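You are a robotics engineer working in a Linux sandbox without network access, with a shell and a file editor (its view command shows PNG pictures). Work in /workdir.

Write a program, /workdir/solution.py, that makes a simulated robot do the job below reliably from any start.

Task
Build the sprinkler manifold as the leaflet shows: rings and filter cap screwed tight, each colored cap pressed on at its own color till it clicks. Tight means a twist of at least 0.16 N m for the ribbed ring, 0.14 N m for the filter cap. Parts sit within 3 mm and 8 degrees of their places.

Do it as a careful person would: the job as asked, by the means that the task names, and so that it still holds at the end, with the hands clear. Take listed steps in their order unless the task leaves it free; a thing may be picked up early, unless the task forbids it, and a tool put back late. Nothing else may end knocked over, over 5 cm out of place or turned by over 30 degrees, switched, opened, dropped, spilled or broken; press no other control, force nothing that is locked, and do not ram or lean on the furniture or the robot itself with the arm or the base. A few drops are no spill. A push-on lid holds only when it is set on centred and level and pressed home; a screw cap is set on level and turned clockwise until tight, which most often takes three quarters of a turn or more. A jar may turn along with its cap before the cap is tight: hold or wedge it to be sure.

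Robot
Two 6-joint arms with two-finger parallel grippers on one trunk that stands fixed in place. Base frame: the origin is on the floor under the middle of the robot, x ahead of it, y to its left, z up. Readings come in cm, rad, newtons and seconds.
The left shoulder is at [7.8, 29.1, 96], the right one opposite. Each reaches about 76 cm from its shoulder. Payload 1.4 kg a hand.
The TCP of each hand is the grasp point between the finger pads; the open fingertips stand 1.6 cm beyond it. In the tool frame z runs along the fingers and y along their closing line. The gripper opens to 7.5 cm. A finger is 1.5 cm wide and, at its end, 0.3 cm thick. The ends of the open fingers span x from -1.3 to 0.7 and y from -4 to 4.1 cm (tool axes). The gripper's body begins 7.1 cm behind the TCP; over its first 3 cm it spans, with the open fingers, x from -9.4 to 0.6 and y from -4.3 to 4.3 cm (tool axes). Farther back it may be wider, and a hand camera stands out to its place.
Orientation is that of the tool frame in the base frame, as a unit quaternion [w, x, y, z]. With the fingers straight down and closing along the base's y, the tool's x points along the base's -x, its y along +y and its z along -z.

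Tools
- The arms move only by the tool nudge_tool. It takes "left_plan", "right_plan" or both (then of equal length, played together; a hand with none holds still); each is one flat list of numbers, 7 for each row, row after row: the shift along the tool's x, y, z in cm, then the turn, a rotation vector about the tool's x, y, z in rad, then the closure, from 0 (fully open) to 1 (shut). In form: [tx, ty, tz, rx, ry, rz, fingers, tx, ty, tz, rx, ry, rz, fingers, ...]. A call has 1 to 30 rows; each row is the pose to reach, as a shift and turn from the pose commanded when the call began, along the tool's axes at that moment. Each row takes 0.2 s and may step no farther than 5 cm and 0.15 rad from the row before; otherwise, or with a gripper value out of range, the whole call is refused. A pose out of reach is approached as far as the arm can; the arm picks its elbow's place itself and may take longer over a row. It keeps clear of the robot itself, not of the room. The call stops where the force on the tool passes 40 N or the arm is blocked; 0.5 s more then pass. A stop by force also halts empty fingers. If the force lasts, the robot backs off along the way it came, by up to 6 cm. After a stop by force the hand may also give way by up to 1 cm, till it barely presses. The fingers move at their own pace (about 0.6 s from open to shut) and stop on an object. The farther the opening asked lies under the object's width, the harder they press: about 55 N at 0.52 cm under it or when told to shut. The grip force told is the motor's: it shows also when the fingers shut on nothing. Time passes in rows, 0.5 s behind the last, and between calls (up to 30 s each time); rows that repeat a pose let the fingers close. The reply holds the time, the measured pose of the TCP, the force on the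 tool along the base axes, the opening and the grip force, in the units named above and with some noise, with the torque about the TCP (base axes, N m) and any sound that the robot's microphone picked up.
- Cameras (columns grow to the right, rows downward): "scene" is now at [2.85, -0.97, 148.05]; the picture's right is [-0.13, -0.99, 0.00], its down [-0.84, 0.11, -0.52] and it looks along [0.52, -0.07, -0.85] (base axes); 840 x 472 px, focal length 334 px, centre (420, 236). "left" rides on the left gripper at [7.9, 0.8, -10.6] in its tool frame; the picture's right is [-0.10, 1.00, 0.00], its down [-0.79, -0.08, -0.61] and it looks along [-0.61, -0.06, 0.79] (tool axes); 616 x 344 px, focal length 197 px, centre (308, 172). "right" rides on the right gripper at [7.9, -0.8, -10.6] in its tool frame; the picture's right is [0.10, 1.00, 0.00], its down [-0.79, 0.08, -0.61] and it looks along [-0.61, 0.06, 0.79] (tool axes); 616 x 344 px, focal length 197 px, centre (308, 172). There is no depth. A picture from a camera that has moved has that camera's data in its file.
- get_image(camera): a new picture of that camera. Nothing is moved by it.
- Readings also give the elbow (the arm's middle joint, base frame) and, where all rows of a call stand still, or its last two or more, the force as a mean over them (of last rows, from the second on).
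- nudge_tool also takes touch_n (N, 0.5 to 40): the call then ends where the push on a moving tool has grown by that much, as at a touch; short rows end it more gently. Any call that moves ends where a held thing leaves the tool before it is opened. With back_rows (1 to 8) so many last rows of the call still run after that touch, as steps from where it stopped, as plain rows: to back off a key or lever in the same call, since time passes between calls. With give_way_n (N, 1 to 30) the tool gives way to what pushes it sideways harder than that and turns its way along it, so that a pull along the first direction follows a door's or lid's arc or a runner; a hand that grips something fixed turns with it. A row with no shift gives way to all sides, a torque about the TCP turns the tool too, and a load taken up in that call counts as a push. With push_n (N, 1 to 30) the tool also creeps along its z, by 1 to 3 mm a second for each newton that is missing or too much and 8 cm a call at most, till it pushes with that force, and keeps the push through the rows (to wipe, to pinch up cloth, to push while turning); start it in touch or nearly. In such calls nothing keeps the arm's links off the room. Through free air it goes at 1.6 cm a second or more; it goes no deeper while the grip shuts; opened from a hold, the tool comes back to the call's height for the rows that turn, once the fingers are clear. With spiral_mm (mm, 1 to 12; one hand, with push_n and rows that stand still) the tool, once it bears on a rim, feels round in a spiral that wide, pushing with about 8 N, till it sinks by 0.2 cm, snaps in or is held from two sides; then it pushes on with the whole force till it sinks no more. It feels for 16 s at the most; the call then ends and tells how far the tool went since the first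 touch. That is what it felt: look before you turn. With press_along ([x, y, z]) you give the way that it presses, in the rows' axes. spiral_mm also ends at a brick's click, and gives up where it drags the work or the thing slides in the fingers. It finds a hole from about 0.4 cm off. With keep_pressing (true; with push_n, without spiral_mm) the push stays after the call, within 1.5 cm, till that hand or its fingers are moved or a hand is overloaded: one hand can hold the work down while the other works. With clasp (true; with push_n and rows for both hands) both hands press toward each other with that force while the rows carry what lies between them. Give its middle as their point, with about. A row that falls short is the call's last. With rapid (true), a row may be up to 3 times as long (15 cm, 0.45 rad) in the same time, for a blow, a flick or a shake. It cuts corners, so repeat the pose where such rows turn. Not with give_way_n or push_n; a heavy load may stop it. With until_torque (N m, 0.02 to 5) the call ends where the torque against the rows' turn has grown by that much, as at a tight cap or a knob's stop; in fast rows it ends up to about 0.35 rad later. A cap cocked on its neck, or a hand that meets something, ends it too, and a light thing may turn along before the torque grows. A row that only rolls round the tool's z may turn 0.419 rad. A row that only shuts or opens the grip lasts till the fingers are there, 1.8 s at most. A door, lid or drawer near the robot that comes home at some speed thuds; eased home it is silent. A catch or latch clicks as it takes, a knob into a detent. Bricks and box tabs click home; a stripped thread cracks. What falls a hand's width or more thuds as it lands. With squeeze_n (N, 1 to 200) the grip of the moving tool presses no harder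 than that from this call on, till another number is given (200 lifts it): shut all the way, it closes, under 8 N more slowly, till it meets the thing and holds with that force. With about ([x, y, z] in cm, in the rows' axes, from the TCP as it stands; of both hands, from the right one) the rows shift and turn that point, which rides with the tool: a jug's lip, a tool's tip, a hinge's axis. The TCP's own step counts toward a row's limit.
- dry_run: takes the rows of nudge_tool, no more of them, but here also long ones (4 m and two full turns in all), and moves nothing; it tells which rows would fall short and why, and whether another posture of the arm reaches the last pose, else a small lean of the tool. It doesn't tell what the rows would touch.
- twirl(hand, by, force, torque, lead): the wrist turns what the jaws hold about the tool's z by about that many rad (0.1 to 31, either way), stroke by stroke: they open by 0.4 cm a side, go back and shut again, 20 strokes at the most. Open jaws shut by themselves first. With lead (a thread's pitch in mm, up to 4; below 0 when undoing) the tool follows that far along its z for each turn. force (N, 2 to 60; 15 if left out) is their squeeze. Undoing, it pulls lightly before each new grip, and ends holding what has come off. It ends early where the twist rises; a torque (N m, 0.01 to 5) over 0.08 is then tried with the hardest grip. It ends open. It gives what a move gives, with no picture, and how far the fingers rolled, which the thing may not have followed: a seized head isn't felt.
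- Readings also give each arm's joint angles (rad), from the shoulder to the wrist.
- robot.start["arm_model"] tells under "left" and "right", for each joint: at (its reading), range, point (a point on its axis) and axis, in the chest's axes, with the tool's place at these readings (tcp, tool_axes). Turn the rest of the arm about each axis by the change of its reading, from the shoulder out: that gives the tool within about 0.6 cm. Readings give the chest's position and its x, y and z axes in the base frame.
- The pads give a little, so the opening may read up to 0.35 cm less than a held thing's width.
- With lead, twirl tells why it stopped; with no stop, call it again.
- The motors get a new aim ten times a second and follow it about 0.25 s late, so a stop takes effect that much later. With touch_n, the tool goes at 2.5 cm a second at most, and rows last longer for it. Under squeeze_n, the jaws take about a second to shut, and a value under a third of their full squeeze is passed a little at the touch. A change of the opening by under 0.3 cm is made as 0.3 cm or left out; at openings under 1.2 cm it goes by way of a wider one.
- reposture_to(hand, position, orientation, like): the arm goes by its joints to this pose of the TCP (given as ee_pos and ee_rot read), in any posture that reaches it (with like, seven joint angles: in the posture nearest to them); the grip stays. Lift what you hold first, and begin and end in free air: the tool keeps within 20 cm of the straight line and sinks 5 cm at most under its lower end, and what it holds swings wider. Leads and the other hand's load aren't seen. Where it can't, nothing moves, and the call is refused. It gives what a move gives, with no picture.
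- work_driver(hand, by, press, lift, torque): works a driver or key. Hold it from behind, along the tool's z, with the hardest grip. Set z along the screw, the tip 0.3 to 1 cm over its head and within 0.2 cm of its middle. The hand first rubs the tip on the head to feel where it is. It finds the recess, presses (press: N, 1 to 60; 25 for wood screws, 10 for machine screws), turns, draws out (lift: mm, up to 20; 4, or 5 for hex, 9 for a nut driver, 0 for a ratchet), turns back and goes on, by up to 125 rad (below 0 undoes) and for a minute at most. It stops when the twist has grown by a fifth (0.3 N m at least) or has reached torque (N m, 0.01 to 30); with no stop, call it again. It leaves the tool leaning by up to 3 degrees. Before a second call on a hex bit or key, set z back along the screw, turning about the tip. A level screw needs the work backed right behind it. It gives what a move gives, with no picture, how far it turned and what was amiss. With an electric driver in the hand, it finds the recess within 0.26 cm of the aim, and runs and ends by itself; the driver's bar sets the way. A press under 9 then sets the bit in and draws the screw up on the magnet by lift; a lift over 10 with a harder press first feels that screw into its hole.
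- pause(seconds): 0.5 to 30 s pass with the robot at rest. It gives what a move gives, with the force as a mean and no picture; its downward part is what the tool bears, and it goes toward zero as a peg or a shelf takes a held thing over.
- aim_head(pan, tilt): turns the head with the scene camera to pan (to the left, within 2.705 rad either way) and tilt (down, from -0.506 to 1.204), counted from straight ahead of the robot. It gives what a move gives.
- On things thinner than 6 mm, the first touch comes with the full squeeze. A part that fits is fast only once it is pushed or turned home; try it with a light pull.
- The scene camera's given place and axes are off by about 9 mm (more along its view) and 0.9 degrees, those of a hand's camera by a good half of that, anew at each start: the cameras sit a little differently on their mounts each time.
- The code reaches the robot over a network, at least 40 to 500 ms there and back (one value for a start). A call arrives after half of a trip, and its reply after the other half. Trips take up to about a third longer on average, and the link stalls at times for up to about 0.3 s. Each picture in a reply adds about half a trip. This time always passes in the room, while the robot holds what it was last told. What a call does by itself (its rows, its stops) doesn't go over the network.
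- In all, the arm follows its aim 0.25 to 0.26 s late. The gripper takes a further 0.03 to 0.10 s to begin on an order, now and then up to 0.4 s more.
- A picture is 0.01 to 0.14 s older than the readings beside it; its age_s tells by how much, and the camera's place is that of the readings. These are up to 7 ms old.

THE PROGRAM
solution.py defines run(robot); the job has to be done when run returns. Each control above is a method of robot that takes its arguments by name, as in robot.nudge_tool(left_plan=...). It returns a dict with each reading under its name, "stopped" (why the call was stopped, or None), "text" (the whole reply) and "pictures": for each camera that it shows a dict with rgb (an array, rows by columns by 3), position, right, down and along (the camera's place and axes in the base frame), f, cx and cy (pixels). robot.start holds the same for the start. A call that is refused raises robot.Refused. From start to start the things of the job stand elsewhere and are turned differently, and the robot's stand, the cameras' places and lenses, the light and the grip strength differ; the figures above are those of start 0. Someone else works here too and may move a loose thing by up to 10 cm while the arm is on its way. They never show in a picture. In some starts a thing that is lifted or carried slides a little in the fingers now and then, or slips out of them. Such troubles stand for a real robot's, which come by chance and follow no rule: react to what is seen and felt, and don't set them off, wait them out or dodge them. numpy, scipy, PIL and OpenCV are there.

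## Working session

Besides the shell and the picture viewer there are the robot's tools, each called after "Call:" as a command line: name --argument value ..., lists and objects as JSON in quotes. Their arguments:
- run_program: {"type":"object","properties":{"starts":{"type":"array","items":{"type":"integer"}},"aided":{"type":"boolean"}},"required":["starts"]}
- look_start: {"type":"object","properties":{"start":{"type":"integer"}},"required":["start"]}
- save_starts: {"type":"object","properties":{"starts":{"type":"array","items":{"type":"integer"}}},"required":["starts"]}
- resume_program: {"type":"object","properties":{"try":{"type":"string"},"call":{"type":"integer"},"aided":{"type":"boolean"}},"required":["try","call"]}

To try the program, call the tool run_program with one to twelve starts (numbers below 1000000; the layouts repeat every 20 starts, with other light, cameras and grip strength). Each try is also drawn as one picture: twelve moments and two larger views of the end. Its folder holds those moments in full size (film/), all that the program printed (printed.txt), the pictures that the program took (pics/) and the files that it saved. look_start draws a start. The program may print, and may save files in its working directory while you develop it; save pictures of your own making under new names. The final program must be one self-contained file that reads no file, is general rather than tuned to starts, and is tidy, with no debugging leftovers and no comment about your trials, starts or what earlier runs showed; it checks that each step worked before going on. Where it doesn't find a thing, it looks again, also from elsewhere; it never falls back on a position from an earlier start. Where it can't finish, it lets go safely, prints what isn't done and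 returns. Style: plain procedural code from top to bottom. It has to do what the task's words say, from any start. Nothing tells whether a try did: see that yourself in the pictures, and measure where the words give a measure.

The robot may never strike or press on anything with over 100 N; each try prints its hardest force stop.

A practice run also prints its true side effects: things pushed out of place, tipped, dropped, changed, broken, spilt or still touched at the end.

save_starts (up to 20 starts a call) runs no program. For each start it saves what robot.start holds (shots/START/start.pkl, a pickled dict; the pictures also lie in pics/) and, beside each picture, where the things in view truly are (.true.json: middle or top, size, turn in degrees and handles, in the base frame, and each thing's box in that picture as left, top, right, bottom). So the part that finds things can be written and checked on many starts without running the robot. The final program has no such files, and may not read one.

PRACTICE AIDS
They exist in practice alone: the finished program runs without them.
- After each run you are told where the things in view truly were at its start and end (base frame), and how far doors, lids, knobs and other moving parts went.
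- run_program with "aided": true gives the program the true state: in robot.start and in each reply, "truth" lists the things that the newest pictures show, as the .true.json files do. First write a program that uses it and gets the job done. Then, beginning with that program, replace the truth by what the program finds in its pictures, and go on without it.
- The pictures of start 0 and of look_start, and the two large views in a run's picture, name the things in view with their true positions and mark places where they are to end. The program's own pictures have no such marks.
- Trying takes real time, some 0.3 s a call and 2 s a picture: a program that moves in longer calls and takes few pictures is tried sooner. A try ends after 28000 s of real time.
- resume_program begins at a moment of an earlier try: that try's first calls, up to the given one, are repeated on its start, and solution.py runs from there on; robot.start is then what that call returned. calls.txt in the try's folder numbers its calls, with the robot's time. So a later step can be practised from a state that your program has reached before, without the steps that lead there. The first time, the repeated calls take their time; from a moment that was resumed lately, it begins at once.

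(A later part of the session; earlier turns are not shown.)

```bash
cd /workdir; cat src/10_model.py src/20_vision.py | cut -c1-160
```

```text
"""Builds the sprinkler manifold in the order of its leaflet.

All places are in the board's frame (cm): the origin is on the table under the middle of the
plate, x points from the labels to the white pipe, y towards the filter, z up.
"""
from contextlib import suppress
from itertools import permutations
from types import SimpleNamespace

import cv2
import numpy as np
from scipy.optimize import least_squares
from scipy.spatial.transform import Rotation

cv2.setNumThreads(1)

# ---------------------------------------------------------------- what the things look like

WOOD, OLIVE, GREEN, BLACK = (215, 170, 105), (90, 95, 45), (32, 70, 35), (32, 26, 20)
WHITE, BRASS, GREY, TAN = (235, 220, 198), (190, 120, 30), (112, 105, 94), (200, 146, 86)
STEEL, SHINE, WIRE, MESH, RUST = (150, 135, 110), (225, 220, 210), (190, 162, 138), (135, 113, 108), (120, 80, 25)
ZONE_COLOURS = {"red": (170, 35, 25), "blue": (50, 75, 125), "yellow": (210, 162, 35)}

# A loose part is a stack of tubes: foot, top, outer radius, inner radius, colour.
SHAPES = {
    "screen": [(0, 0.38, 1.22, 0.94, ZONE_COLOURS["blue"]), (0.38, 5.1, 1.2, 0.94, MESH),
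               (5.1, 5.48, 1.21, 0.94, ZONE_COLOURS["blue"])],
    "diaphragm": [(0.11, 0.4, 1.7, 0, BLACK), (0.4, 0.42, 1.31, 0.99, WHITE), (0.4, 1.52, 0.58, 0, WHITE)],
    "spring": [(0, 1.6, 0.85, 0.66, WIRE)],
    "bonnet": [(0.05, 0.52, 1.75, 0, BLACK), (0.52, 0.8, 2.22, 0, GREEN), (0.8, 2.05, 1.55, 0, GREEN),
               (2.05, 2.41, 1.33, 0, GREEN), (2.41, 2.6, 0.34, 0, RUST)],
    "filter cap": [(0, 2.65, 2.22, 0, GREY), (2.65, 2.94, 1.96, 0, GREY)],
    "ring": [(0, 1.04, 2.76, 2.37, BLACK), (1.04, 1.25, 2.76, 1.7, BLACK), (1.25, 1.41, 2.66, 1.7, BLACK)],
    "coil": [(0.02, 0.82, 1.34, 0.57, BLACK), (0.82, 2.04, 1.34, 0.57, TAN), (2.04, 2.81, 1.34, 0.57, BLACK),
             (2.81, 2.94, 1.24, 0.57, BLACK)],
    **{name + " cap": [(0, 1.22, 0.96, 0, rgb), (1.22, 1.36, 0.83, 0, rgb)] for name, rgb in ZONE_COLOURS.items()},
}
COUNTS = {kind: 3 if kind in ("diaphragm", "spring", "bonnet", "ring", "coil") else 1 for kind in SHAPES}

VALVE_Y = (4.31, -4.39, -13.09)
CUP_X, STEM_X, FILTER_Y = 1.6, -4.4, 13.31
PLATE_TOP, CUP_FLOOR, CUP_TOP, STEM_FOOT, STEM_TOP = 1.2, 5.2, 6.1, 4.8, 8.7
THREAD_LEAD = 0.3
X_AXIS, Y_AXIS, UP = np.eye(3)


def tube(base, axis, length, radius, hole, rgb):
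    return np.array([*base, *axis, length, radius, hole, *rgb])


def post(x, y, foot, top, radius, hole, rgb):
    return tube((x, y, foot), UP, top - foot, radius, hole, rgb)


def part_tubes(kind, foot, axis=UP):
    return np.array([tube(foot + a * axis, axis, b - a, *rest) for a, b, *rest in SHAPES[kind]])


def bare_board():
    """The board as tubes and as boxes (low corner, high corner, colour)."""
    pipe_x, pipe_z = 7.39, 2.79
    tubes = [post(CUP_X, FILTER_Y, PLATE_TOP, 6.14, 1.78, 1.35, BLACK),
             post(CUP_X, FILTER_Y, PLATE_TOP, PLATE_TOP + 0.1, 1.35, 0, BLACK),
             tube((pipe_x, -16.65, pipe_z), Y_AXIS, FILTER_Y + 16.65, 1.24, 0, WHITE),
             tube((pipe_x, -16.66, pipe_z), Y_AXIS, 1.6, 1.51, 0, WHITE),
             tube((3.1, FILTER_Y, pipe_z), X_AXIS, pipe_x - 3.1, 1.24, 0, WHITE),
             tube((CUP_X, 14.8, pipe_z), Y_AXIS, 2.02, 1.05, 0, BLACK),
             tube((CUP_X, 16.82, pipe_z), Y_AXIS, 1.18, 1.3, 0, BRASS)]
    boxes = [[-9.88, -18.1, 0, 9.88, 18.1, PLATE_TOP, *OLIVE]]
    for y, rgb in zip(VALVE_Y, ZONE_COLOURS.values()):
        boxes.append([-9.61, y - 3.03, PLATE_TOP, -7.74, y + 3.03, PLATE_TOP + 0.02, *rgb])
        tubes += [post(CUP_X, y, PLATE_TOP, CUP_FLOOR, 2.01, 0, GREEN),
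                  post(CUP_X, y, CUP_FLOOR, CUP_TOP, 2.31, 1.89, GREEN),
                  post(CUP_X, y, CUP_FLOOR, CUP_FLOOR + 0.01, 0.68, 0, BLACK),
                  post(STEM_X, y, pipe_z, STEM_FOOT, 1.24, 0, GREEN),
                  post(STEM_X, y, STEM_FOOT, STEM_TOP - 0.08, 0.49, 0, STEEL),
                  post(STEM_X, y, STEM_TOP - 0.08, STEM_TOP, 0.43, 0, SHINE),
                  tube((-6.27, y, pipe_z), X_AXIS, 10.88, 1.37, 0, GREEN),
                  tube((-7.43, y, pipe_z), X_AXIS, 1.16, 0.95, 0, BRASS),
                  tube((pipe_x, y - 1.7, pipe_z), Y_AXIS, 3.4, 1.51, 0, WHITE),
                  tube((4.61, y, pipe_z), X_AXIS, pipe_x - 4.61, 1.51, 0, WHITE)]
    return np.array(tubes), np.array(boxes)


BOARD_TUBES, BOARD_BOXES = bare_board()
NO_BOXES = BOARD_BOXES[:0]

# A finger's sections along the tool's z: z, lowest x, highest x, thickness.
FINGER = np.array([(1.6, -0.43, 0.69, 0.24), (0.35, -1.58, 0.71, 0.45), (-1.2, -2.57, 0.74, 0.71),
                   (-5.0, -5.2, 0.81, 2.22), (-6.3, -7.5, 0.81, 2.3)])
FULL_OPENING = 7.5


# ---------------------------------------------------------------- small geometry

inv = np.linalg.inv


def unit(v):
    return v / np.linalg.norm(v, axis=-1, keepdims=True)


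def turn(vectors):
    return Rotation.from_rotvec(vectors).as_matrix()


def turn_of(matrices):
    return Rotation.from_matrix(matrices).as_rotvec()


def spin(axis, angles):
    return turn(np.multiply.outer(angles, axis))


def cross(a, b):
    return a[..., [1, 2, 0]] * b[..., [2, 0, 1]] - a[..., [2, 0, 1]] * b[..., [1, 2, 0]]


def grid(*axes):
    return np.stack(np.meshgrid(*axes, indexing="ij"), -1).reshape(-1, len(axes))


def pose_of(position, rotation=np.eye(3)):
    position = np.asarray(position, float)
    pose = np.zeros(np.broadcast_shapes(position.shape[:-1], rotation.shape[:-2]) + (4, 4))
    pose[..., :3, :3], pose[..., :3, 3], pose[..., 3, 3] = rotation, position, 1
    return pose


def motion_pose(motion):
    return pose_of(motion[..., :3], turn(motion[..., 3:]))


def motion_between(a, b):
    """The shift and turn, along the outer axes, that lead from pose a to pose b."""
    return np.concatenate([b[..., :3, 3] - a[..., :3, 3], turn_of(b[..., :3, :3] @ a[..., :3, :3].swapaxes(-1, -2))], -1)


def moved(pose, motion):
    return pose_of(pose[..., :3, 3] + motion[..., :3], turn(motion[..., 3:]) @ pose[..., :3, :3])


def placed(pose, points):
    return points @ pose[..., :3, :3].swapaxes(-1, -2) + (pose[..., None, :3, 3] if pose.ndim > 2 else pose[:3, 3])


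# ---------------------------------------------------------------- pictures and the model

def make_view(picture):
    """A picture with its camera: C is its place, the columns of R are right, down and along."""
    u, _, v = np.linalg.svd(np.array([picture["right"], picture["down"], picture["along"]]).T)
    rgb = np.asarray(picture["rgb"], np.float32)
    return SimpleNamespace(rgb=rgb, f=picture["f"], centre=np.array([picture["cx"], picture["cy"]]),
                           C=np.array(picture["position"], float), R=u @ v,
                           hidden=np.zeros(rgb.shape[:2], np.uint8))


def project(view, points):
    local = (np.asarray(points) - view.C) @ view.R
    return local[..., :2] / np.maximum(local[..., 2:], 0.5) * view.f + view.centre


def rays(view, pixels):
    return unit(np.c_[(pixels - view.centre) / view.f, np.ones(len(pixels))] @ view.R.T)


def in_sight(view, pixels, margin=4):
    height, width = view.hidden.shape
    inside = ((pixels > margin) & (pixels < [width - margin, height - margin])).all(-1)
    at = np.where(inside[..., None], pixels, 0).astype(int)
    return inside & (view.hidden[at[..., 1], at[..., 0]] == 0)


def cast(origin, directions, tubes, boxes):
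    """Distance (1000 where only the table is met) and expected colour along rays."""
    axis, length, outer, inner = tubes[:, 3:6], tubes[:, 6], tubes[:, 7], tubes[:, 8]
    w = origin - tubes[:, :3]
    wa, da = (w * axis).sum(1), directions @ axis.T
    a, b, c = 1 - da * da + 1e-12, directions @ w.T - wa * da, (w * w).sum(1) - wa * wa
    with np.errstate(invalid="ignore", divide="ignore"):
        walls = [(-b - np.sqrt(b * b - a * (c - outer ** 2))) / a, (-b + np.sqrt(b * b - a * (c - inner ** 2))) / a]
        hits = [np.where((t > 0) & (np.abs(wa + t * da - length / 2) < length / 2), t, 1e3) for t in walls]
        t = (np.where(wa > length, length, 0) - wa) / da
        radial = c + 2 * b * t + a * t * t
        hits.append(np.where((t > 0) & (radial < outer ** 2) & (radial >= inner ** 2), t, 1e3))
    hits = np.hstack(hits)
    n, first = np.arange(len(directions)), hits.argmin(1)
    t = hits[n, first]
    face, k = np.divmod(first, len(tubes))
    upward = np.clip((w[k, 2] + t * directions[:, 2] - (wa[k] + t * da[n, k]) * axis[k, 2]) / outer[k], -1, 1)
    light = np.choose(face, [0.68 + 0.32 * upward, 0.4, 0.68 + 0.32 * np.abs(axis[k, 2])])
    rgb = np.where(t[:, None] < 1e3, tubes[k, 9:] * light[:, None], WOOD)
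    for box in boxes:
        with np.errstate(divide="ignore"):
            low, high = (box[:3] - origin) / directions, (box[3:6] - origin) / directions
        near = np.minimum(low, high)
        entry = near.max(1)
        hit = (entry > 0) & (entry < np.maximum(low, high).min(1)) & (entry < t)
        t[hit] = entry[hit]
        rgb[hit] = box[6:] * np.where(near[hit].argmax(1) == 2, 1, 0.55)[:, None]
    return t, rgb


def outline(view, tubes, boxes, gap):
    """Points, about gap pixels apart, and tangents on all rims, contours and box edges."""
    scale = view.f / gap / np.linalg.norm(tubes[:, :3] + tubes[:, 3:6] * tubes[:, 6:7] / 2 - view.C, axis=1)
    sizes = tubes[:, [7, 7, 8, 8, 6, 6]] * [6.3, 6.3, 6.3, 6.3, 1, 1]
    counts = np.minimum(np.ceil(sizes * scale[:, None] - 0.2), 90).astype(int).ravel()
    which = np.repeat(np.arange(len(counts)), counts)
    share = ((np.arange(len(which)) - (np.cumsum(counts) - counts)[which] + 0.5) / counts[which])[:, None]
    t, edge = tubes[which // 6], (which % 6)[:, None]
    axis, w = t[:, 3:6], view.C - t[:, :3]
    w = w - (w * axis).sum(1, keepdims=True) * axis
    distance = np.linalg.norm(w, axis=1, keepdims=True)
    e1, e2 = w / distance, cross(axis, w / distance)
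    radius = np.where(edge // 2 == 1, t[:, 8:9], t[:, 7:8])
    angle = np.where(edge >= 4, np.arccos(np.minimum(radius / distance, 1)) * (9 - 2 * edge), 2 * np.pi * share)
    points = [t[:, :3] + axis * t[:, 6:7] * np.where(edge >= 4, share, edge % 2)
              + radius * (e1 * np.cos(angle) + e2 * np.sin(angle))]
    tangents = [np.where(edge >= 4, axis, e2 * np.cos(angle) - e1 * np.sin(angle))]
    for box in boxes:
        size = box[3:6] - box[:3]
        scale = view.f / gap / np.linalg.norm(box[:3] + size / 2 - view.C)
        for along, side, level in grid([0, 1], [0, 1], [1, 0] if size[2] > 0.2 else [1]):
            count = int(min(size[along] * scale, 50)) + 1
            shares = np.tile([side, side, float(level)], (count, 1))
            shares[:, along] = (np.arange(count) + 0.5) / count
            points.append(box[:3] + shares * size)
            tangents.append(np.tile(np.eye(3)[along], (count, 1)))
    return np.vstack(points), np.vstack(tangents)


def normals_of(view, points, tangents):
    return unit(project(view, points + 0.01 * tangents) - project(view, points) + 1e-12)[:, ::-1] * [1, -1]


def clear_edges(view, points, tangents, tubes, boxes, shading=True):
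    """Those of the points that should show as plain edges (also by mere shading?), with normal and colour step."""
    keep = in_sight(view, project(view, points)) & ((points - view.C) @ view.R[:, 2] > 2)
    points, tangents = points[keep], tangents[keep]
    keep = cast(view.C, unit(points - view.C), tubes, boxes)[0] > np.linalg.norm(points - view.C, axis=1) - 0.08
    points, normals = points[keep], normals_of(view, points[keep], tangents[keep])
    pixels = project(view, points)
    a, b, c, d = (cast(view.C, rays(view, pixels + k * normals), tubes, boxes)[1] for k in (-1.6, -0.3, 0.3, 1.6))
    size = np.linalg.norm(c - b, axis=1)
    keep = (size > 14) & (np.linalg.norm(a - b, axis=1) + np.linalg.norm(d - c, axis=1) < 0.5 * size)
    keep &= shading | (np.linalg.norm(unit(c) - unit(b), axis=1) > 0.001)
    return points[keep], normals[keep], (c - b)[keep]


def match_edges(view, points, normals, steps, reach):
    """The pixel of the best fitting edge along each normal, and its weight."""
    pixels = project(view, points)
    if len(points) == 0:
        return pixels, np.zeros(0)
    offsets = np.arange(-reach - 1, reach + 1.01, 0.5)
    profile = 0
    for k in (-1.2, 0, 1.2):
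        at = ((pixels + k * normals[:, ::-1] * [1, -1] - 0.5)[:, None] + offsets[:, None] * normals[:, None])
        profile = profile + cv2.remap(view.rgb, at.astype(np.float32), None, cv2.INTER_CUBIC,
                                      borderMode=cv2.BORDER_REPLICATE) / 3
    change = profile[:, 2:] - profile[:, :-2]
    slope = (change * unit(steps)[:, None]).sum(2)
    slope *= np.clip(slope / (np.linalg.norm(change, axis=2) + 1e-6), 0, 1) ** 2
    share = slope[:, 1:-1] / np.linalg.norm(steps, axis=1)[:, None]
    peak = (slope[:, 1:-1] >= slope[:, 2:]) & (slope[:, 1:-1] > slope[:, :-2])
    score = peak * np.minimum(share, 0.6 + 0.1 * share) * np.exp(-0.5 * (offsets[2:-2] / reach) ** 2)
    n, k = np.arange(len(points)), score.argmax(1) + 1
    a, b, c = slope[n, k - 1], slope[n, k], slope[n, k + 1]
    offset = offsets[k + 1] + 0.25 * np.clip((a - c) / np.minimum(a - 2 * b + c, -1e-6), -1, 1)
    weight = np.where((score.max(1) > 0.08) & (b > 3), np.clip(b / 20, 0.2, 1), 0)
    return pixels + offset[:, None] * normals, weight


def fit_motion(view, find_edges, pivot, prior, reaches):
    """Shifts and turns (about pivot) a model until its edges lie on those of the picture.

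    find_edges(move) gives the edges of the model as moved; prior is the information matrix of
    shift and turn. Returns the motion, its information, and how many edges and what share fit.
    """
    motion, information, errors, weight = np.zeros(6), np.zeros((6, 6)), np.zeros(0), np.zeros(0)
    for reach in reaches:
        points, normals, steps = find_edges(motion)
        found, weight = match_edges(view, points, normals, steps, reach)
        levers = (points - pivot - motion[:3]) @ turn(motion[3:])
        for _ in range(5):
            arms = levers @ turn(motion[3:]).T
            points = pivot + motion[:3] + arms
            errors = ((project(view, points) - found) * normals).sum(1)
            local = (points - view.C) @ view.R
            slope = np.c_[normals, -(normals * local[:, :2]).sum(1) / local[:, 2]] * view.f / local[:, 2:] @ view.R.T
            jacobian = np.c_[slope, cross(arms, slope)]
            trust = weight / (1 + (errors / (0.3 * reach)) ** 2) ** 2 / (0.4 * reach) ** 2
            information = jacobian.T @ (jacobian * trust[:, None])
            motion = motion - np.linalg.solve(information + prior, jacobian.T @ (trust * errors) + prior @ motion)
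    count = int(((np.abs(errors) < 0.9) & (weight > 0)).sum())
    return SimpleNamespace(motion=motion, information=information, expected=len(errors), count=count, share=count / max(len(errors), 1))


def spread(shift, angle):
    """The information matrix of a motion that is known to within these sizes."""
    return np.diag(np.r_[np.broadcast_to(shift, 3), np.broadcast_to(angle, 3)] ** -2.0)


def carried(view, motion, pivot):
    """The view that sees the unmoved model as this view sees the moved one."""
    back = turn(motion[3:]).T
    return SimpleNamespace(**{**vars(view), "C": pivot + back @ (view.C - pivot - motion[:3]), "R": back @ view.R})


def fit_camera(view, tubes, pivot, prior, reaches):
    """Sets the view's camera to where the board fits the picture."""
    def find_edges(motion):
        other = carried(view, motion, pivot)
        points, normals, steps = clear_edges(other, *outline(other, tubes, BOARD_BOXES, 4), tubes, BOARD_BOXES)
        return pivot + motion[:3] + (points - pivot) @ turn(motion[3:]).T, normals, steps

    fit = fit_motion(view, find_edges, pivot, prior, reaches)
    vars(view).update(vars(carried(view, fit.motion, pivot)))
    return fit


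def tones(rgb):
    """Brightness and two colour differences, in which the light's strength is a mere offset."""
    return np.log(rgb + 25.0) @ np.array([[0.3, 1.4, -1.2], [0.5, 0, 2.4], [0.2, -1.4, -1.2]], np.float32)


def coarse_fit(view, motions, blur):
    """Of these motions of the board, takes the one at which its colours best match the picture."""
    spots = grid(np.arange(-13, 13, 1.3), np.arange(-21, 21.1, 1.3), [2.0])
    spots = spots[in_sight(view, project(view, spots))]
    directions = unit(spots - view.C)
    distance, rgb = cast(view.C, directions, BOARD_TUBES, BOARD_BOXES)
    points = view.C + directions * np.minimum(distance, -view.C[2] / directions[:, 2])[:, None]
    expected, picture = tones(rgb), cv2.GaussianBlur(tones(view.rgb), (0, 0), blur)
    expected = expected - expected.mean(0)
    scores = []
    for chunk in np.array_split(motions, len(motions) // 400 + 1):
        pixels = project(view, points @ Rotation.from_rotvec(chunk[:, 3:]).as_matrix().transpose(0, 2, 1) + chunk[:, None, :3])
        seen = cv2.remap(picture, (pixels - 0.5).astype(np.float32), None, cv2.INTER_NEAREST, borderMode=cv2.BORDER_REPLICATE)
        seen = (seen - seen.mean(1, keepdims=True)) * in_sight(view, pixels, 0)[..., None]
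        scores.append((seen * expected).sum((1, 2)) / np.sqrt((seen ** 2).sum((1, 2)) * (expected ** 2).sum() + 1e-6))
    best = np.concatenate(scores).argmax()
    vars(view).update(vars(carried(view, motions[best], np.zeros(3))))


def find_board(view):
    """Looks for the board all over the table; leaves the head's view in the board's frame."""
    view.C = view.C - [55, -10, 74]
    for size, angle, blur in ((2.0, 0.12, 3.0), (0.5, 0.03, 1.2)):
        counts = (10, 17, 5) if size > 1 else (4, 4, 4)
        x, y, yaw = grid(*(np.arange(-n, n + 1) for n in counts)).T
        coarse_fit(view, np.c_[x * size, y * size, 0 * x, 0 * x, 0 * x, yaw * angle], blur)
    return fit_camera(view, BOARD_TUBES, np.zeros(3), spread(2.0, (0.015, 0.015, 0.05)), (4, 3, 2, 2))
```

```bash
cd /workdir; cat src/25_parts.py src/30_arm.py | cut -c1-170
```

```text
# ---------------------------------------------------------------- finding the loose parts

TABLE_X, TABLE_Y, CELL = np.arange(-38, 42, 0.25), np.arange(-70, 80, 0.25), 0.25
RADIUS = {kind: max(t[2] for t in shape) for kind, shape in SHAPES.items()}
HEIGHT = {kind: shape[-1][1] for kind, shape in SHAPES.items()}


def sample(image, pixels):
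    return cv2.remap(image, (pixels - 0.5).astype(np.float32), None, cv2.INTER_LINEAR, borderMode=cv2.BORDER_REPLICATE)


def mask_hulls(view, clouds, width):
    hidden = np.zeros_like(view.hidden)
    for corners in clouds:
        corners = np.linspace(corners, corners[::-1], 12).reshape(-1, 3)
        corners = corners[(corners - view.C) @ view.R[:, 2] > 1]
        if len(corners):
            cv2.fillConvexPoly(hidden, cv2.convexHull(project(view, corners).astype(np.int32)), 1)
    return SimpleNamespace(**{**vars(view), "hidden": view.hidden | cv2.dilate(hidden, np.ones((width, width)))})


def mask_tubes(view, tubes, width=3):
    return mask_hulls(view, [np.vstack([rim(t[:3], t[3:6], t[7]), rim(t[:3] + t[3:6] * t[6], t[3:6], t[7])]) for t in tubes], width)


def table_mask(view, tubes):
    """The view with the plate and these tubes masked out as well."""
    return mask_tubes(mask_hulls(view, [grid(*BOARD_BOXES[0, :6].reshape(2, 3).T)], 3), tubes, 5)


def rim(centre, axis, radius, count=12):
    e1 = unit(cross(axis, np.array([0.6, 0.7, 0.1])))
    angles = np.arange(count)[:, None] * 2 * np.pi / count
    return centre + radius * (e1 * np.cos(angles) + cross(axis, e1) * np.sin(angles))


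def wood_like(rgb, wood):
    light, warmth, green = np.moveaxis(tones(rgb) - tones(wood), -1, 0)
    return (light > -0.7) & (np.abs(warmth + np.clip(light, -0.25, 0.1)) < 0.3) & (np.abs(green) < 0.22)


def contrast(rgb, blur):
    """How a picture, scaled to the usual colour of the wood, differs from the wood."""
    blurred = cv2.GaussianBlur(rgb.astype(np.float32), (0, 0), blur)
    return (tones(blurred + 30) - tones(np.float32(WOOD) + 30)) * np.float32([0.7, 1, 1])


def survey_table(view):
    """The table from above: the places that differ from the wood around, its colour, and the bare cells."""
    cells = grid(TABLE_X, TABLE_Y, [0.7]).reshape(len(TABLE_X), -1, 3)
    pixels = project(view, cells)
    seen = in_sight(view, pixels) & ((cells - view.C) @ view.R[:, 2] > 3)
    seen &= np.linalg.norm(cells - view.C, axis=-1) < 3.8 * view.C[2]
    top = sample(view.rgb, pixels)
    warm = seen & (top[..., 0] > top[..., 1]) & (top[..., 1] > 1.18 * top[..., 2]) & (top[..., 1] > 90)
    wood = np.median(top[warm], axis=0) if warm.any() else np.float32(WOOD)
    bare = seen & wood_like(top, wood)
    around = cv2.GaussianBlur(np.dstack([top, seen + top[..., 0] * 0]) * bare[..., None], (0, 0), 12)
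    on_table = seen & (around[..., 3] > 0.45 * cv2.GaussianBlur(np.float32(seen), (0, 0), 12))
    scaled = np.where(seen[..., None], top * WOOD * around[..., 3:] / (around[..., :3] + 0.01), WOOD)
    odd = cv2.GaussianBlur(np.linalg.norm(contrast(scaled, 1.5), axis=-1) * seen, (0, 0), 2)
    peaks = (odd == cv2.dilate(odd, np.ones((11, 11)))) & (odd > 0.1) & on_table
    return cells[peaks] * [1, 1, 0], wood, bare


def match_kinds(view, spot, wood, kinds):
    """For each kind: where near the spot it fits the picture best, what that explains, and how well."""
    sight = unit(spot + 1.2 * UP - view.C)
    across = unit(cross(sight, UP))
    steps = np.arange(-32, 33) * 0.22
    window = spot + 1.2 * UP + steps[:, None, None] * cross(across, sight) + steps[:, None] * across
    pixels = project(view, window)
    shown, rgb = in_sight(view, pixels, 1), sample(view.rgb, pixels)
    woody = shown & wood_like(rgb, wood)
    woody[:10] = woody[-10:] = woody[:, :10] = woody[:, -10:] = False
    if woody.sum() < 250:
        return []
    wood = np.median(rgb[woody], axis=0)
    woody = shown & wood_like(rgb, wood)
    seen = contrast(np.where(shown[..., None], rgb, wood) * WOOD / wood, 1.0) * shown[..., None]
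    blur = np.hypot(1.0, 0.6 / np.linalg.norm(pixels[32, 33] - pixels[32, 32]))
    directions, found = unit(window[12:-12, 12:-12].reshape(-1, 3) - view.C), []
    for kind in kinds:
        distance, expected = cast(view.C, directions, part_tubes(kind, spot), NO_BOXES)
        expected = contrast(expected.reshape(41, 41, 3), blur)
        energy = (expected ** 2).sum(-1)
        in_view = cv2.matchTemplate(np.float32(shown), energy, cv2.TM_CCORR) + 1e-3
        agreement = cv2.matchTemplate(seen, expected, cv2.TM_CCORR)
        strength = np.clip(agreement / in_view, 0.7, 1.4)
        near, wider = (cv2.dilate(np.uint8(distance < 1e3).reshape(41, 41), np.ones((k, k))) > 0 for k in (5, 9))
        covers_spot = near[32:7:-1, 32:7:-1]
        gain = np.where(covers_spot & (in_view > 0.45 * energy.sum()), 2 * strength * agreement - strength ** 2 * in_view, -1)
        i, j = np.unravel_index(gain.argmax(), gain.shape)
        there = np.s_[i:i + 41, j:j + 41]
        ray = window[i + 20, j + 20] - view.C
        found.append(SimpleNamespace(
            kind=kind, at=(view.C + ray * (1.2 - view.C[2]) / ray[2]) * [1, 1, 0], gain=gain[i, j],
            share=gain[i, j] / ((seen[there][near] ** 2).sum() + 0.5), strength=agreement[i, j] / in_view[i, j],
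            alone=woody[there][wider & ~near].sum() / (shown[there][wider & ~near].sum() + 1), whole=in_view[i, j] / energy.sum()))
    return found


def detect(view, tubes, near=np.zeros(3), within=1e3):
    """The loose parts that this view shows on the table; the plainest are masked out first."""
    view, found = table_mask(view, tubes), []
    for least in (0.75, 0.45):
        spots, wood, _ = survey_table(view)
        matches = [match for spot in spots if np.linalg.norm(spot - near) < within
                   for match in match_kinds(view, spot, wood, SHAPES)
                   if match.share > least and match.alone > 0.5 and 0.5 < match.strength < 2]
        for match in sorted(matches, key=lambda m: -m.gain * m.share):
            apart = all(np.linalg.norm(match.at - other.at) > RADIUS[match.kind] + RADIUS[other.kind] - 0.4 for other in found)
            if apart and in_sight(view, project(view, match.at + UP * HEIGHT[match.kind] * 0.8), 0):
                found.append(match)
                view = mask_tubes(view, part_tubes(match.kind, match.at))
    return sorted(found, key=lambda m: -m.share * m.whole)


def locate(view, tubes, kind, near):
    """Where a part of this kind, last seen near this place, stands in the view; None if it is not there."""
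    view = table_mask(view, tubes)
    spots, wood, _ = survey_table(view)
    spots = [near] + [spot for spot in spots if np.linalg.norm(spot - near) < 4.5]
    matches = [match for spot in spots for match in match_kinds(view, spot, wood, [kind])
               if match.share > 0.3 and 0.4 < match.strength < 3]
    return max(matches, key=lambda match: match.share).at if matches else None


# ---------------------------------------------------------------- the arms

SIDES = {"left": 1, "right": -1}
ARM_LINKS = np.array([(0, 26.4), (-6, 24.5), (0, 7.4)])
WRIST_TO_TCP = np.array([4.4, 0, 16.62])
FINGERS_DOWN = np.diag([-1.0, 1, -1])
JOINT_LOW = np.array([-2.0, -1.4, 0.42, -1.45, -1.4, -1.95])
JOINT_HIGH = np.array([2.0, 1.95, 2.9, 1.45, 1.4, 1.95])
# How far the true arm may differ from its readings: its base, its joints, its hand.
ERROR_SIZES = np.r_[1.5, 1.5, 1.5, 0.012, 0.012, 0.03, [0.05] * 6, [0.25] * 3, [0.01] * 3]


def forward(q):
    """The tool's pose in the arm's own frame."""
    pitch = np.cumsum(q[..., 1:4], -1)
    out = 2 + np.cos(pitch) @ ARM_LINKS[:, 0] + np.sin(pitch) @ ARM_LINKS[:, 1]
    up = np.cos(pitch) @ ARM_LINKS[:, 1] - np.sin(pitch) @ ARM_LINKS[:, 0]
    rotation = spin(UP, q[..., 0]) @ spin(Y_AXIS, pitch[..., 2]) @ spin(X_AXIS, q[..., 4]) @ spin(UP, q[..., 5])
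    return pose_of(np.stack([out * np.cos(q[..., 0]), out * np.sin(q[..., 0]), up], -1) + rotation @ WRIST_TO_TCP, rotation)


def inverse(pose):
    """The joint angles for a pose; out of reach, those of the stretched arm."""
    wrist = pose[..., :3, 3] - pose[..., :3, :3] @ WRIST_TO_TCP
    swing = np.arctan2(wrist[..., 1], wrist[..., 0])
    m = spin(UP, -swing) @ pose[..., :3, :3]
    pitch = np.arctan2(m[..., 0, 2], m[..., 2, 2]) % (2 * np.pi)
    upper, fore, last = np.linalg.norm(ARM_LINKS, axis=1)
    out, up = np.hypot(wrist[..., 0], wrist[..., 1]) - 2 - last * np.sin(pitch), wrist[..., 2] - last * np.cos(pitch)
    bend = np.arccos(np.clip((out ** 2 + up ** 2 - upper ** 2 - fore ** 2) / (2 * upper * fore), -1, 1))
    shoulder = np.arctan2(out, up) - np.arctan2(fore * np.sin(bend), upper + fore * np.cos(bend))
    elbow = bend - np.arctan2(*ARM_LINKS[1])
    return np.stack([swing, shoulder, elbow, pitch - shoulder - elbow, -np.arcsin(np.clip(m[..., 1, 2], -1, 1)),
                     np.arctan2(m[..., 1, 0], m[..., 1, 1])], -1)


def tool_pose(arm, q, errors=None):
    """Where the tool truly is at these readings."""
    e = arm.errors if errors is None else errors
    return moved(arm.base @ motion_pose(e[:6]) @ forward(q + e[6:12]) @ motion_pose(e[12:]), arm.trim)


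def joints_for(arm, pose):
    """The readings at which the tool truly has this pose."""
    e = arm.errors
    return inverse(inv(arm.base @ motion_pose(e[:6])) @ moved(pose, -arm.trim) @ inv(motion_pose(e[12:]))) - e[6:12]


def true_joints(arm, pose):
    origin = arm.base.copy()
    origin[:3, 3] += (tool_pose(arm, arm.first_q) - arm.base @ forward(arm.first_q))[:3, 3]
    return inverse(inv(origin) @ pose)


def body_room(arm, q):
    """How far the wrist and the camera are from the robot's own body."""
    wrist, camera = np.moveaxis(placed(arm.origin @ forward(q), np.array([-WRIST_TO_TCP, arm.mount[:3, 3]])), -2, 0)
    return np.min([wrist[..., 0] - 24.2 + np.maximum(wrist[..., 2] - 103, 0) + 3 * np.maximum(np.abs(wrist[..., 1]) - 42, 0),
                   camera[..., 0] - 19 + 3 * np.maximum(camera[..., 2] - 85, 0) + 3 * np.maximum(np.abs(camera[..., 1]) - 45, 0),
                   np.linalg.norm((camera - arm.origin[:3, 3])[..., :2], axis=-1) - 10], axis=0)


def joint_room(arm, pose):
    """The least angle that a joint has left at this pose; below zero, the arm cannot stand so."""
    q = np.array([joints_for(arm, pose), true_joints(arm, pose)])
    return np.minimum(np.minimum(q - JOINT_LOW, JOINT_HIGH - q).min((0, -1)), body_room(arm, q[0]) / 12)


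def here(arm):
    return tool_pose(arm, arm.q)


def aimed(arm):
    return tool_pose(arm, arm.aim)


def distance_from(arm, position):
    return np.linalg.norm((position - arm.base[:3, 3])[..., :2], axis=-1)


def facing(arm, position, tilt, yaw=0.0, roll=0.0):
    """The tool at this place, its fingers tilted away from the arm's base (and by yaw to the left)."""
    away = np.asarray(position, float) - arm.base[:3, 3]
    bearing = np.arctan2(away[..., 1], away[..., 0]) + yaw
    return pose_of(position, spin(UP, bearing) @ spin(-Y_AXIS, tilt) @ FINGERS_DOWN @ spin(UP, roll))


def read_pose(reading, name):
    rotation = Rotation.from_quat(np.roll(reading[name + "_ee_rot"], -1)).as_matrix()
    return pose_of(reading[name + "_ee_pos"], rotation)


def make_arm(name, start, room):
    origin, view = pose_of([6, 30 * SIDES[name], 96]), make_view(start["pictures"][name])
    mount = inv(read_pose(start, name)) @ pose_of(view.C, view.R)
    arm = SimpleNamespace(name=name, origin=origin, base=room @ origin, given_mount=mount, mount=mount,
                          errors=np.zeros(len(ERROR_SIZES)), trim=np.zeros(6), sightings=[], closure=0.0, held=None,
                          aim_known=False, sighted=False)
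    take_reading(arm, start)
    arm.first_q = arm.aim = arm.q
    return arm


def take_reading(arm, reading):
    arm.q = inverse(inv(arm.origin) @ read_pose(reading, arm.name))
    arm.opening, arm.joint_readings = reading[arm.name + "_opening"], list(reading[arm.name + "_joint angles"])
    arm.force = np.array(reading.get(arm.name + "_mean force", reading[arm.name + "_ft_force"]))
    arm.moment = np.array(reading[arm.name + "_moment"])


def send(job, arm, joints, hold=2, **options):
    """Plays rows of joint angles, with the arm's closure, and holds the last a little; tells whether they ran to the end."""
    rows = motion_between(np.eye(4), inv(forward(arm.aim)) @ forward(np.array(list(joints) + [joints[-1]] * hold)))
    plan = np.c_[rows, np.full(len(rows), arm.closure)]
    try:
        reply = job.robot.nudge_tool(**{arm.name + "_plan": plan.ravel().tolist()}, **options)
    except job.robot.Refused as refusal:
        print("A move was refused:", refusal)
        return False
    take_reading(arm, reply)
    job.sounds += reply["text"].partition("heard:")[2].split()
    out_of_reach = "out of reach" in reply["text"]
    done = not reply["stopped"] and not (out_of_reach and np.linalg.norm((forward(arm.q) - forward(joints[-1]))[:3, 3]) > 0.4)
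    arm.aim = joints[-1] if done else arm.q
    arm.aim_known &= done and not out_of_reach
    job.event(reply, not done and not reply["stopped"])
    if "push_n" in options and done:
        renew_aim(job, arm)
    return done


def renew_aim(job, arm):
    """Commands the present pose outright, since a stop or a steady push leaves the commanded one unknown."""
    pose, arm.aim, arm.aim_known = arm.origin @ forward(arm.q), arm.q, False
    with suppress(job.robot.Refused):
        take_reading(arm, job.robot.reposture_to(hand=arm.name, position=pose[:3, 3].tolist(), like=arm.joint_readings,
                                                 orientation=np.roll(Rotation.from_matrix(pose[:3, :3]).as_quat(), 1).tolist()))
        arm.aim_known = True
    job.say("renew", arm.aim_known, (forward(arm.q) - forward(arm.aim))[:3, 3])


def rows_along(arm, joints, step):
    """Of a dense path of joint angles, rows that are short enough for the robot to follow."""
    poses = tool_pose(arm, joints)
    motions = motion_between(poses[:-1], poses[1:])
    sizes = np.max([np.linalg.norm(motions[:, :3], axis=1) / step, np.linalg.norm(motions[:, 3:], axis=1) / 0.11,
                    np.abs(np.diff(joints, axis=0)).max(1) / 0.16,
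                    np.abs(np.diff(true_joints(arm, poses) - joints, axis=0)).max(1) / 0.02], axis=0)
    along = np.r_[0, np.cumsum(sizes + 1e-6)]
    return np.array([np.interp(np.linspace(0, along[-1], int(along[-1]) + 2)[1:], along, q) for q in joints.T]).T


def play(job, arm, joints, step=3.5, **options):
    rows = rows_along(arm, joints, step)
    return all(send(job, arm, chunk, **options) for chunk in np.array_split(rows, len(rows) // 27 + 1))


def straight(arm, a, b):
    return joints_for(arm, moved(a, np.linspace(0, motion_between(a, b), 12)))


def move(job, arm, pose, step=1.0, **options):
    return play(job, arm, straight(arm, aimed(arm), pose), step, **options)


def set_jaws(job, arm, opening, **options):
    arm.closure = float(np.clip(1 - opening / FULL_OPENING, 0, 1))
    send(job, arm, [arm.aim], **options)


# ---------------------------------------------------------------- the hand cameras

def finger_corners(opening, side):
    z, low, high, thickness = FINGER.T
    return np.array([np.c_[x, side * (opening / 2 + 0.05 + y), z] for x in (low, high) for y in (0 * z, thickness)])


def take_picture(job, arm):
    """A new picture of the hand's camera, in the tool's frame."""
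    reply = job.robot.get_image(camera=arm.name)
    job.sounds += reply["text"].partition("heard:")[2].split()
    view = make_view(reply["pictures"][arm.name])
    arm.q = inverse(inv(arm.origin) @ pose_of(view.C, view.R) @ inv(arm.given_mount))
    view.C, view.R = arm.mount[:3, 3], arm.mount[:3, :3]
    return view


def fit_mount(arm, view):
    """Finds where the camera truly sits, around its given place, from the outline of the fingers."""
    points, tangents = [], []
    for side in (-1, 1):
        inner, _, flat, outer = finger_corners(arm.opening, side)
        corners = np.vstack([outer[3::-1], flat[0], inner[:3]])
        for a, b, count in zip(corners, corners[1:], (12, 8, 3, 1, 3, 4, 8)):
            points += list(a + (b - a) * (np.arange(count)[:, None] + 0.5) / count)
            tangents += [side * unit(b - a)] * count
    points, tangents, fits = np.array(points), np.array(tangents), []

    def find_edges(motion):
        shifted = view.C + motion[:3] + (points - view.C) @ turn(motion[3:]).T
        return shifted, normals_of(view, shifted, tangents), np.tile([-100.0, -90, -70], (len(points), 1))

    for guess in arm.given_mount @ pose_of(grid([-0.7, 0, 0.7], [-0.7, 0, 0.7], np.linspace(-1.8, 1.8, 5))):
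        view.C, view.R = guess[:3, 3], guess[:3, :3]
        fit = fit_motion(view, find_edges, view.C, spread(0.5, 0.009), (10, 7, 5, 3, 2, 2))
        other = carried(view, fit.motion, view.C)
        fits.append(SimpleNamespace(mount=pose_of(other.C, other.R), count=fit.count))
    return max(fits, key=lambda fit: fit.count)


def placed_view(arm, view):
    """The picture as placed by the arm's calibration, with the hand masked out."""
    hidden, camera = view.hidden.copy(), here(arm) @ arm.mount
    view.C, view.R = arm.mount[:3, 3], arm.mount[:3, :3]
    for corners in (finger_corners(arm.opening, -1), finger_corners(arm.opening, 1), grid([-9.4, 0.9], [-5, 5], [-6.3, -9])):
        cv2.fillConvexPoly(hidden, cv2.convexHull(project(view, corners.reshape(-1, 3)).astype(np.int32)), 1)
    return SimpleNamespace(**{**vars(view), "C": camera[:3, 3], "R": camera[:3, :3], "hidden": cv2.dilate(hidden, np.ones((5, 5)))})


def hand_view(job, arm):
    return placed_view(arm, take_picture(job, arm))


def calibrate(arm):
    """Fits the arm's errors to all the poses at which its camera has seen the board."""
    q, cameras, weights = map(np.array, zip(*arm.sightings))
    seen, arm.trim = cameras @ inv(arm.mount), np.zeros(6)

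    def misses(errors):
        return np.r_[(weights @ motion_between(seen, tool_pose(arm, q, errors))[..., None]).ravel(), errors / ERROR_SIZES]

    arm.errors = least_squares(misses, arm.errors, x_scale=ERROR_SIZES, loss="soft_l1", f_scale=2, max_nfev=6).x


def sight_board(job, arm, view, learn=True):
    """Fits the view to the board and corrects the arm's calibration by it; tells whether it fitted."""
    pivot, tubes = here(arm)[:3, 3], board_tubes(job)
    if len(arm.sightings) < 3:
        for size, count, blur in ((0.03, 3 if arm.sightings else 6, 4.0), (0.01, 3, 2.0)):
            steps = np.arange(-count, count + 1) * size
            turns = grid(steps, steps, steps)
            coarse_fit(view, np.c_[view.C - turn(turns) @ view.C, turns], blur)
        fit = fit_camera(view, tubes, pivot, spread(2.0, 0.06), (8, 6, 4, 3, 2))
    else:
        wider, fit = SimpleNamespace(**vars(view)), fit_camera(view, tubes, pivot, spread(0.4, 0.015), (8, 5, 3, 2))
        if fit.share < 0.5 and fit.expected > 400:
            other = fit_camera(wider, tubes, pivot, spread(1.0, 0.03), (20, 16, 12, 8, 5, 3, 2))
            if other.share > fit.share + 0.08:
                fit, view.C, view.R = other, wider.C, wider.R
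    if fit.count < 80 or fit.share < 0.39:
        return False
    if learn:
        covariance = 4 * inv(fit.information + spread(5, 0.2)) + inv(spread(0.06, 0.003))
        arm.sightings.append((arm.q, pose_of(view.C, view.R), np.linalg.cholesky(inv(covariance)).T))
        calibrate(arm)
    arm.trim = np.zeros(6)
    arm.trim = motion_between(here(arm), pose_of(view.C, view.R) @ inv(arm.mount))
    return True
```

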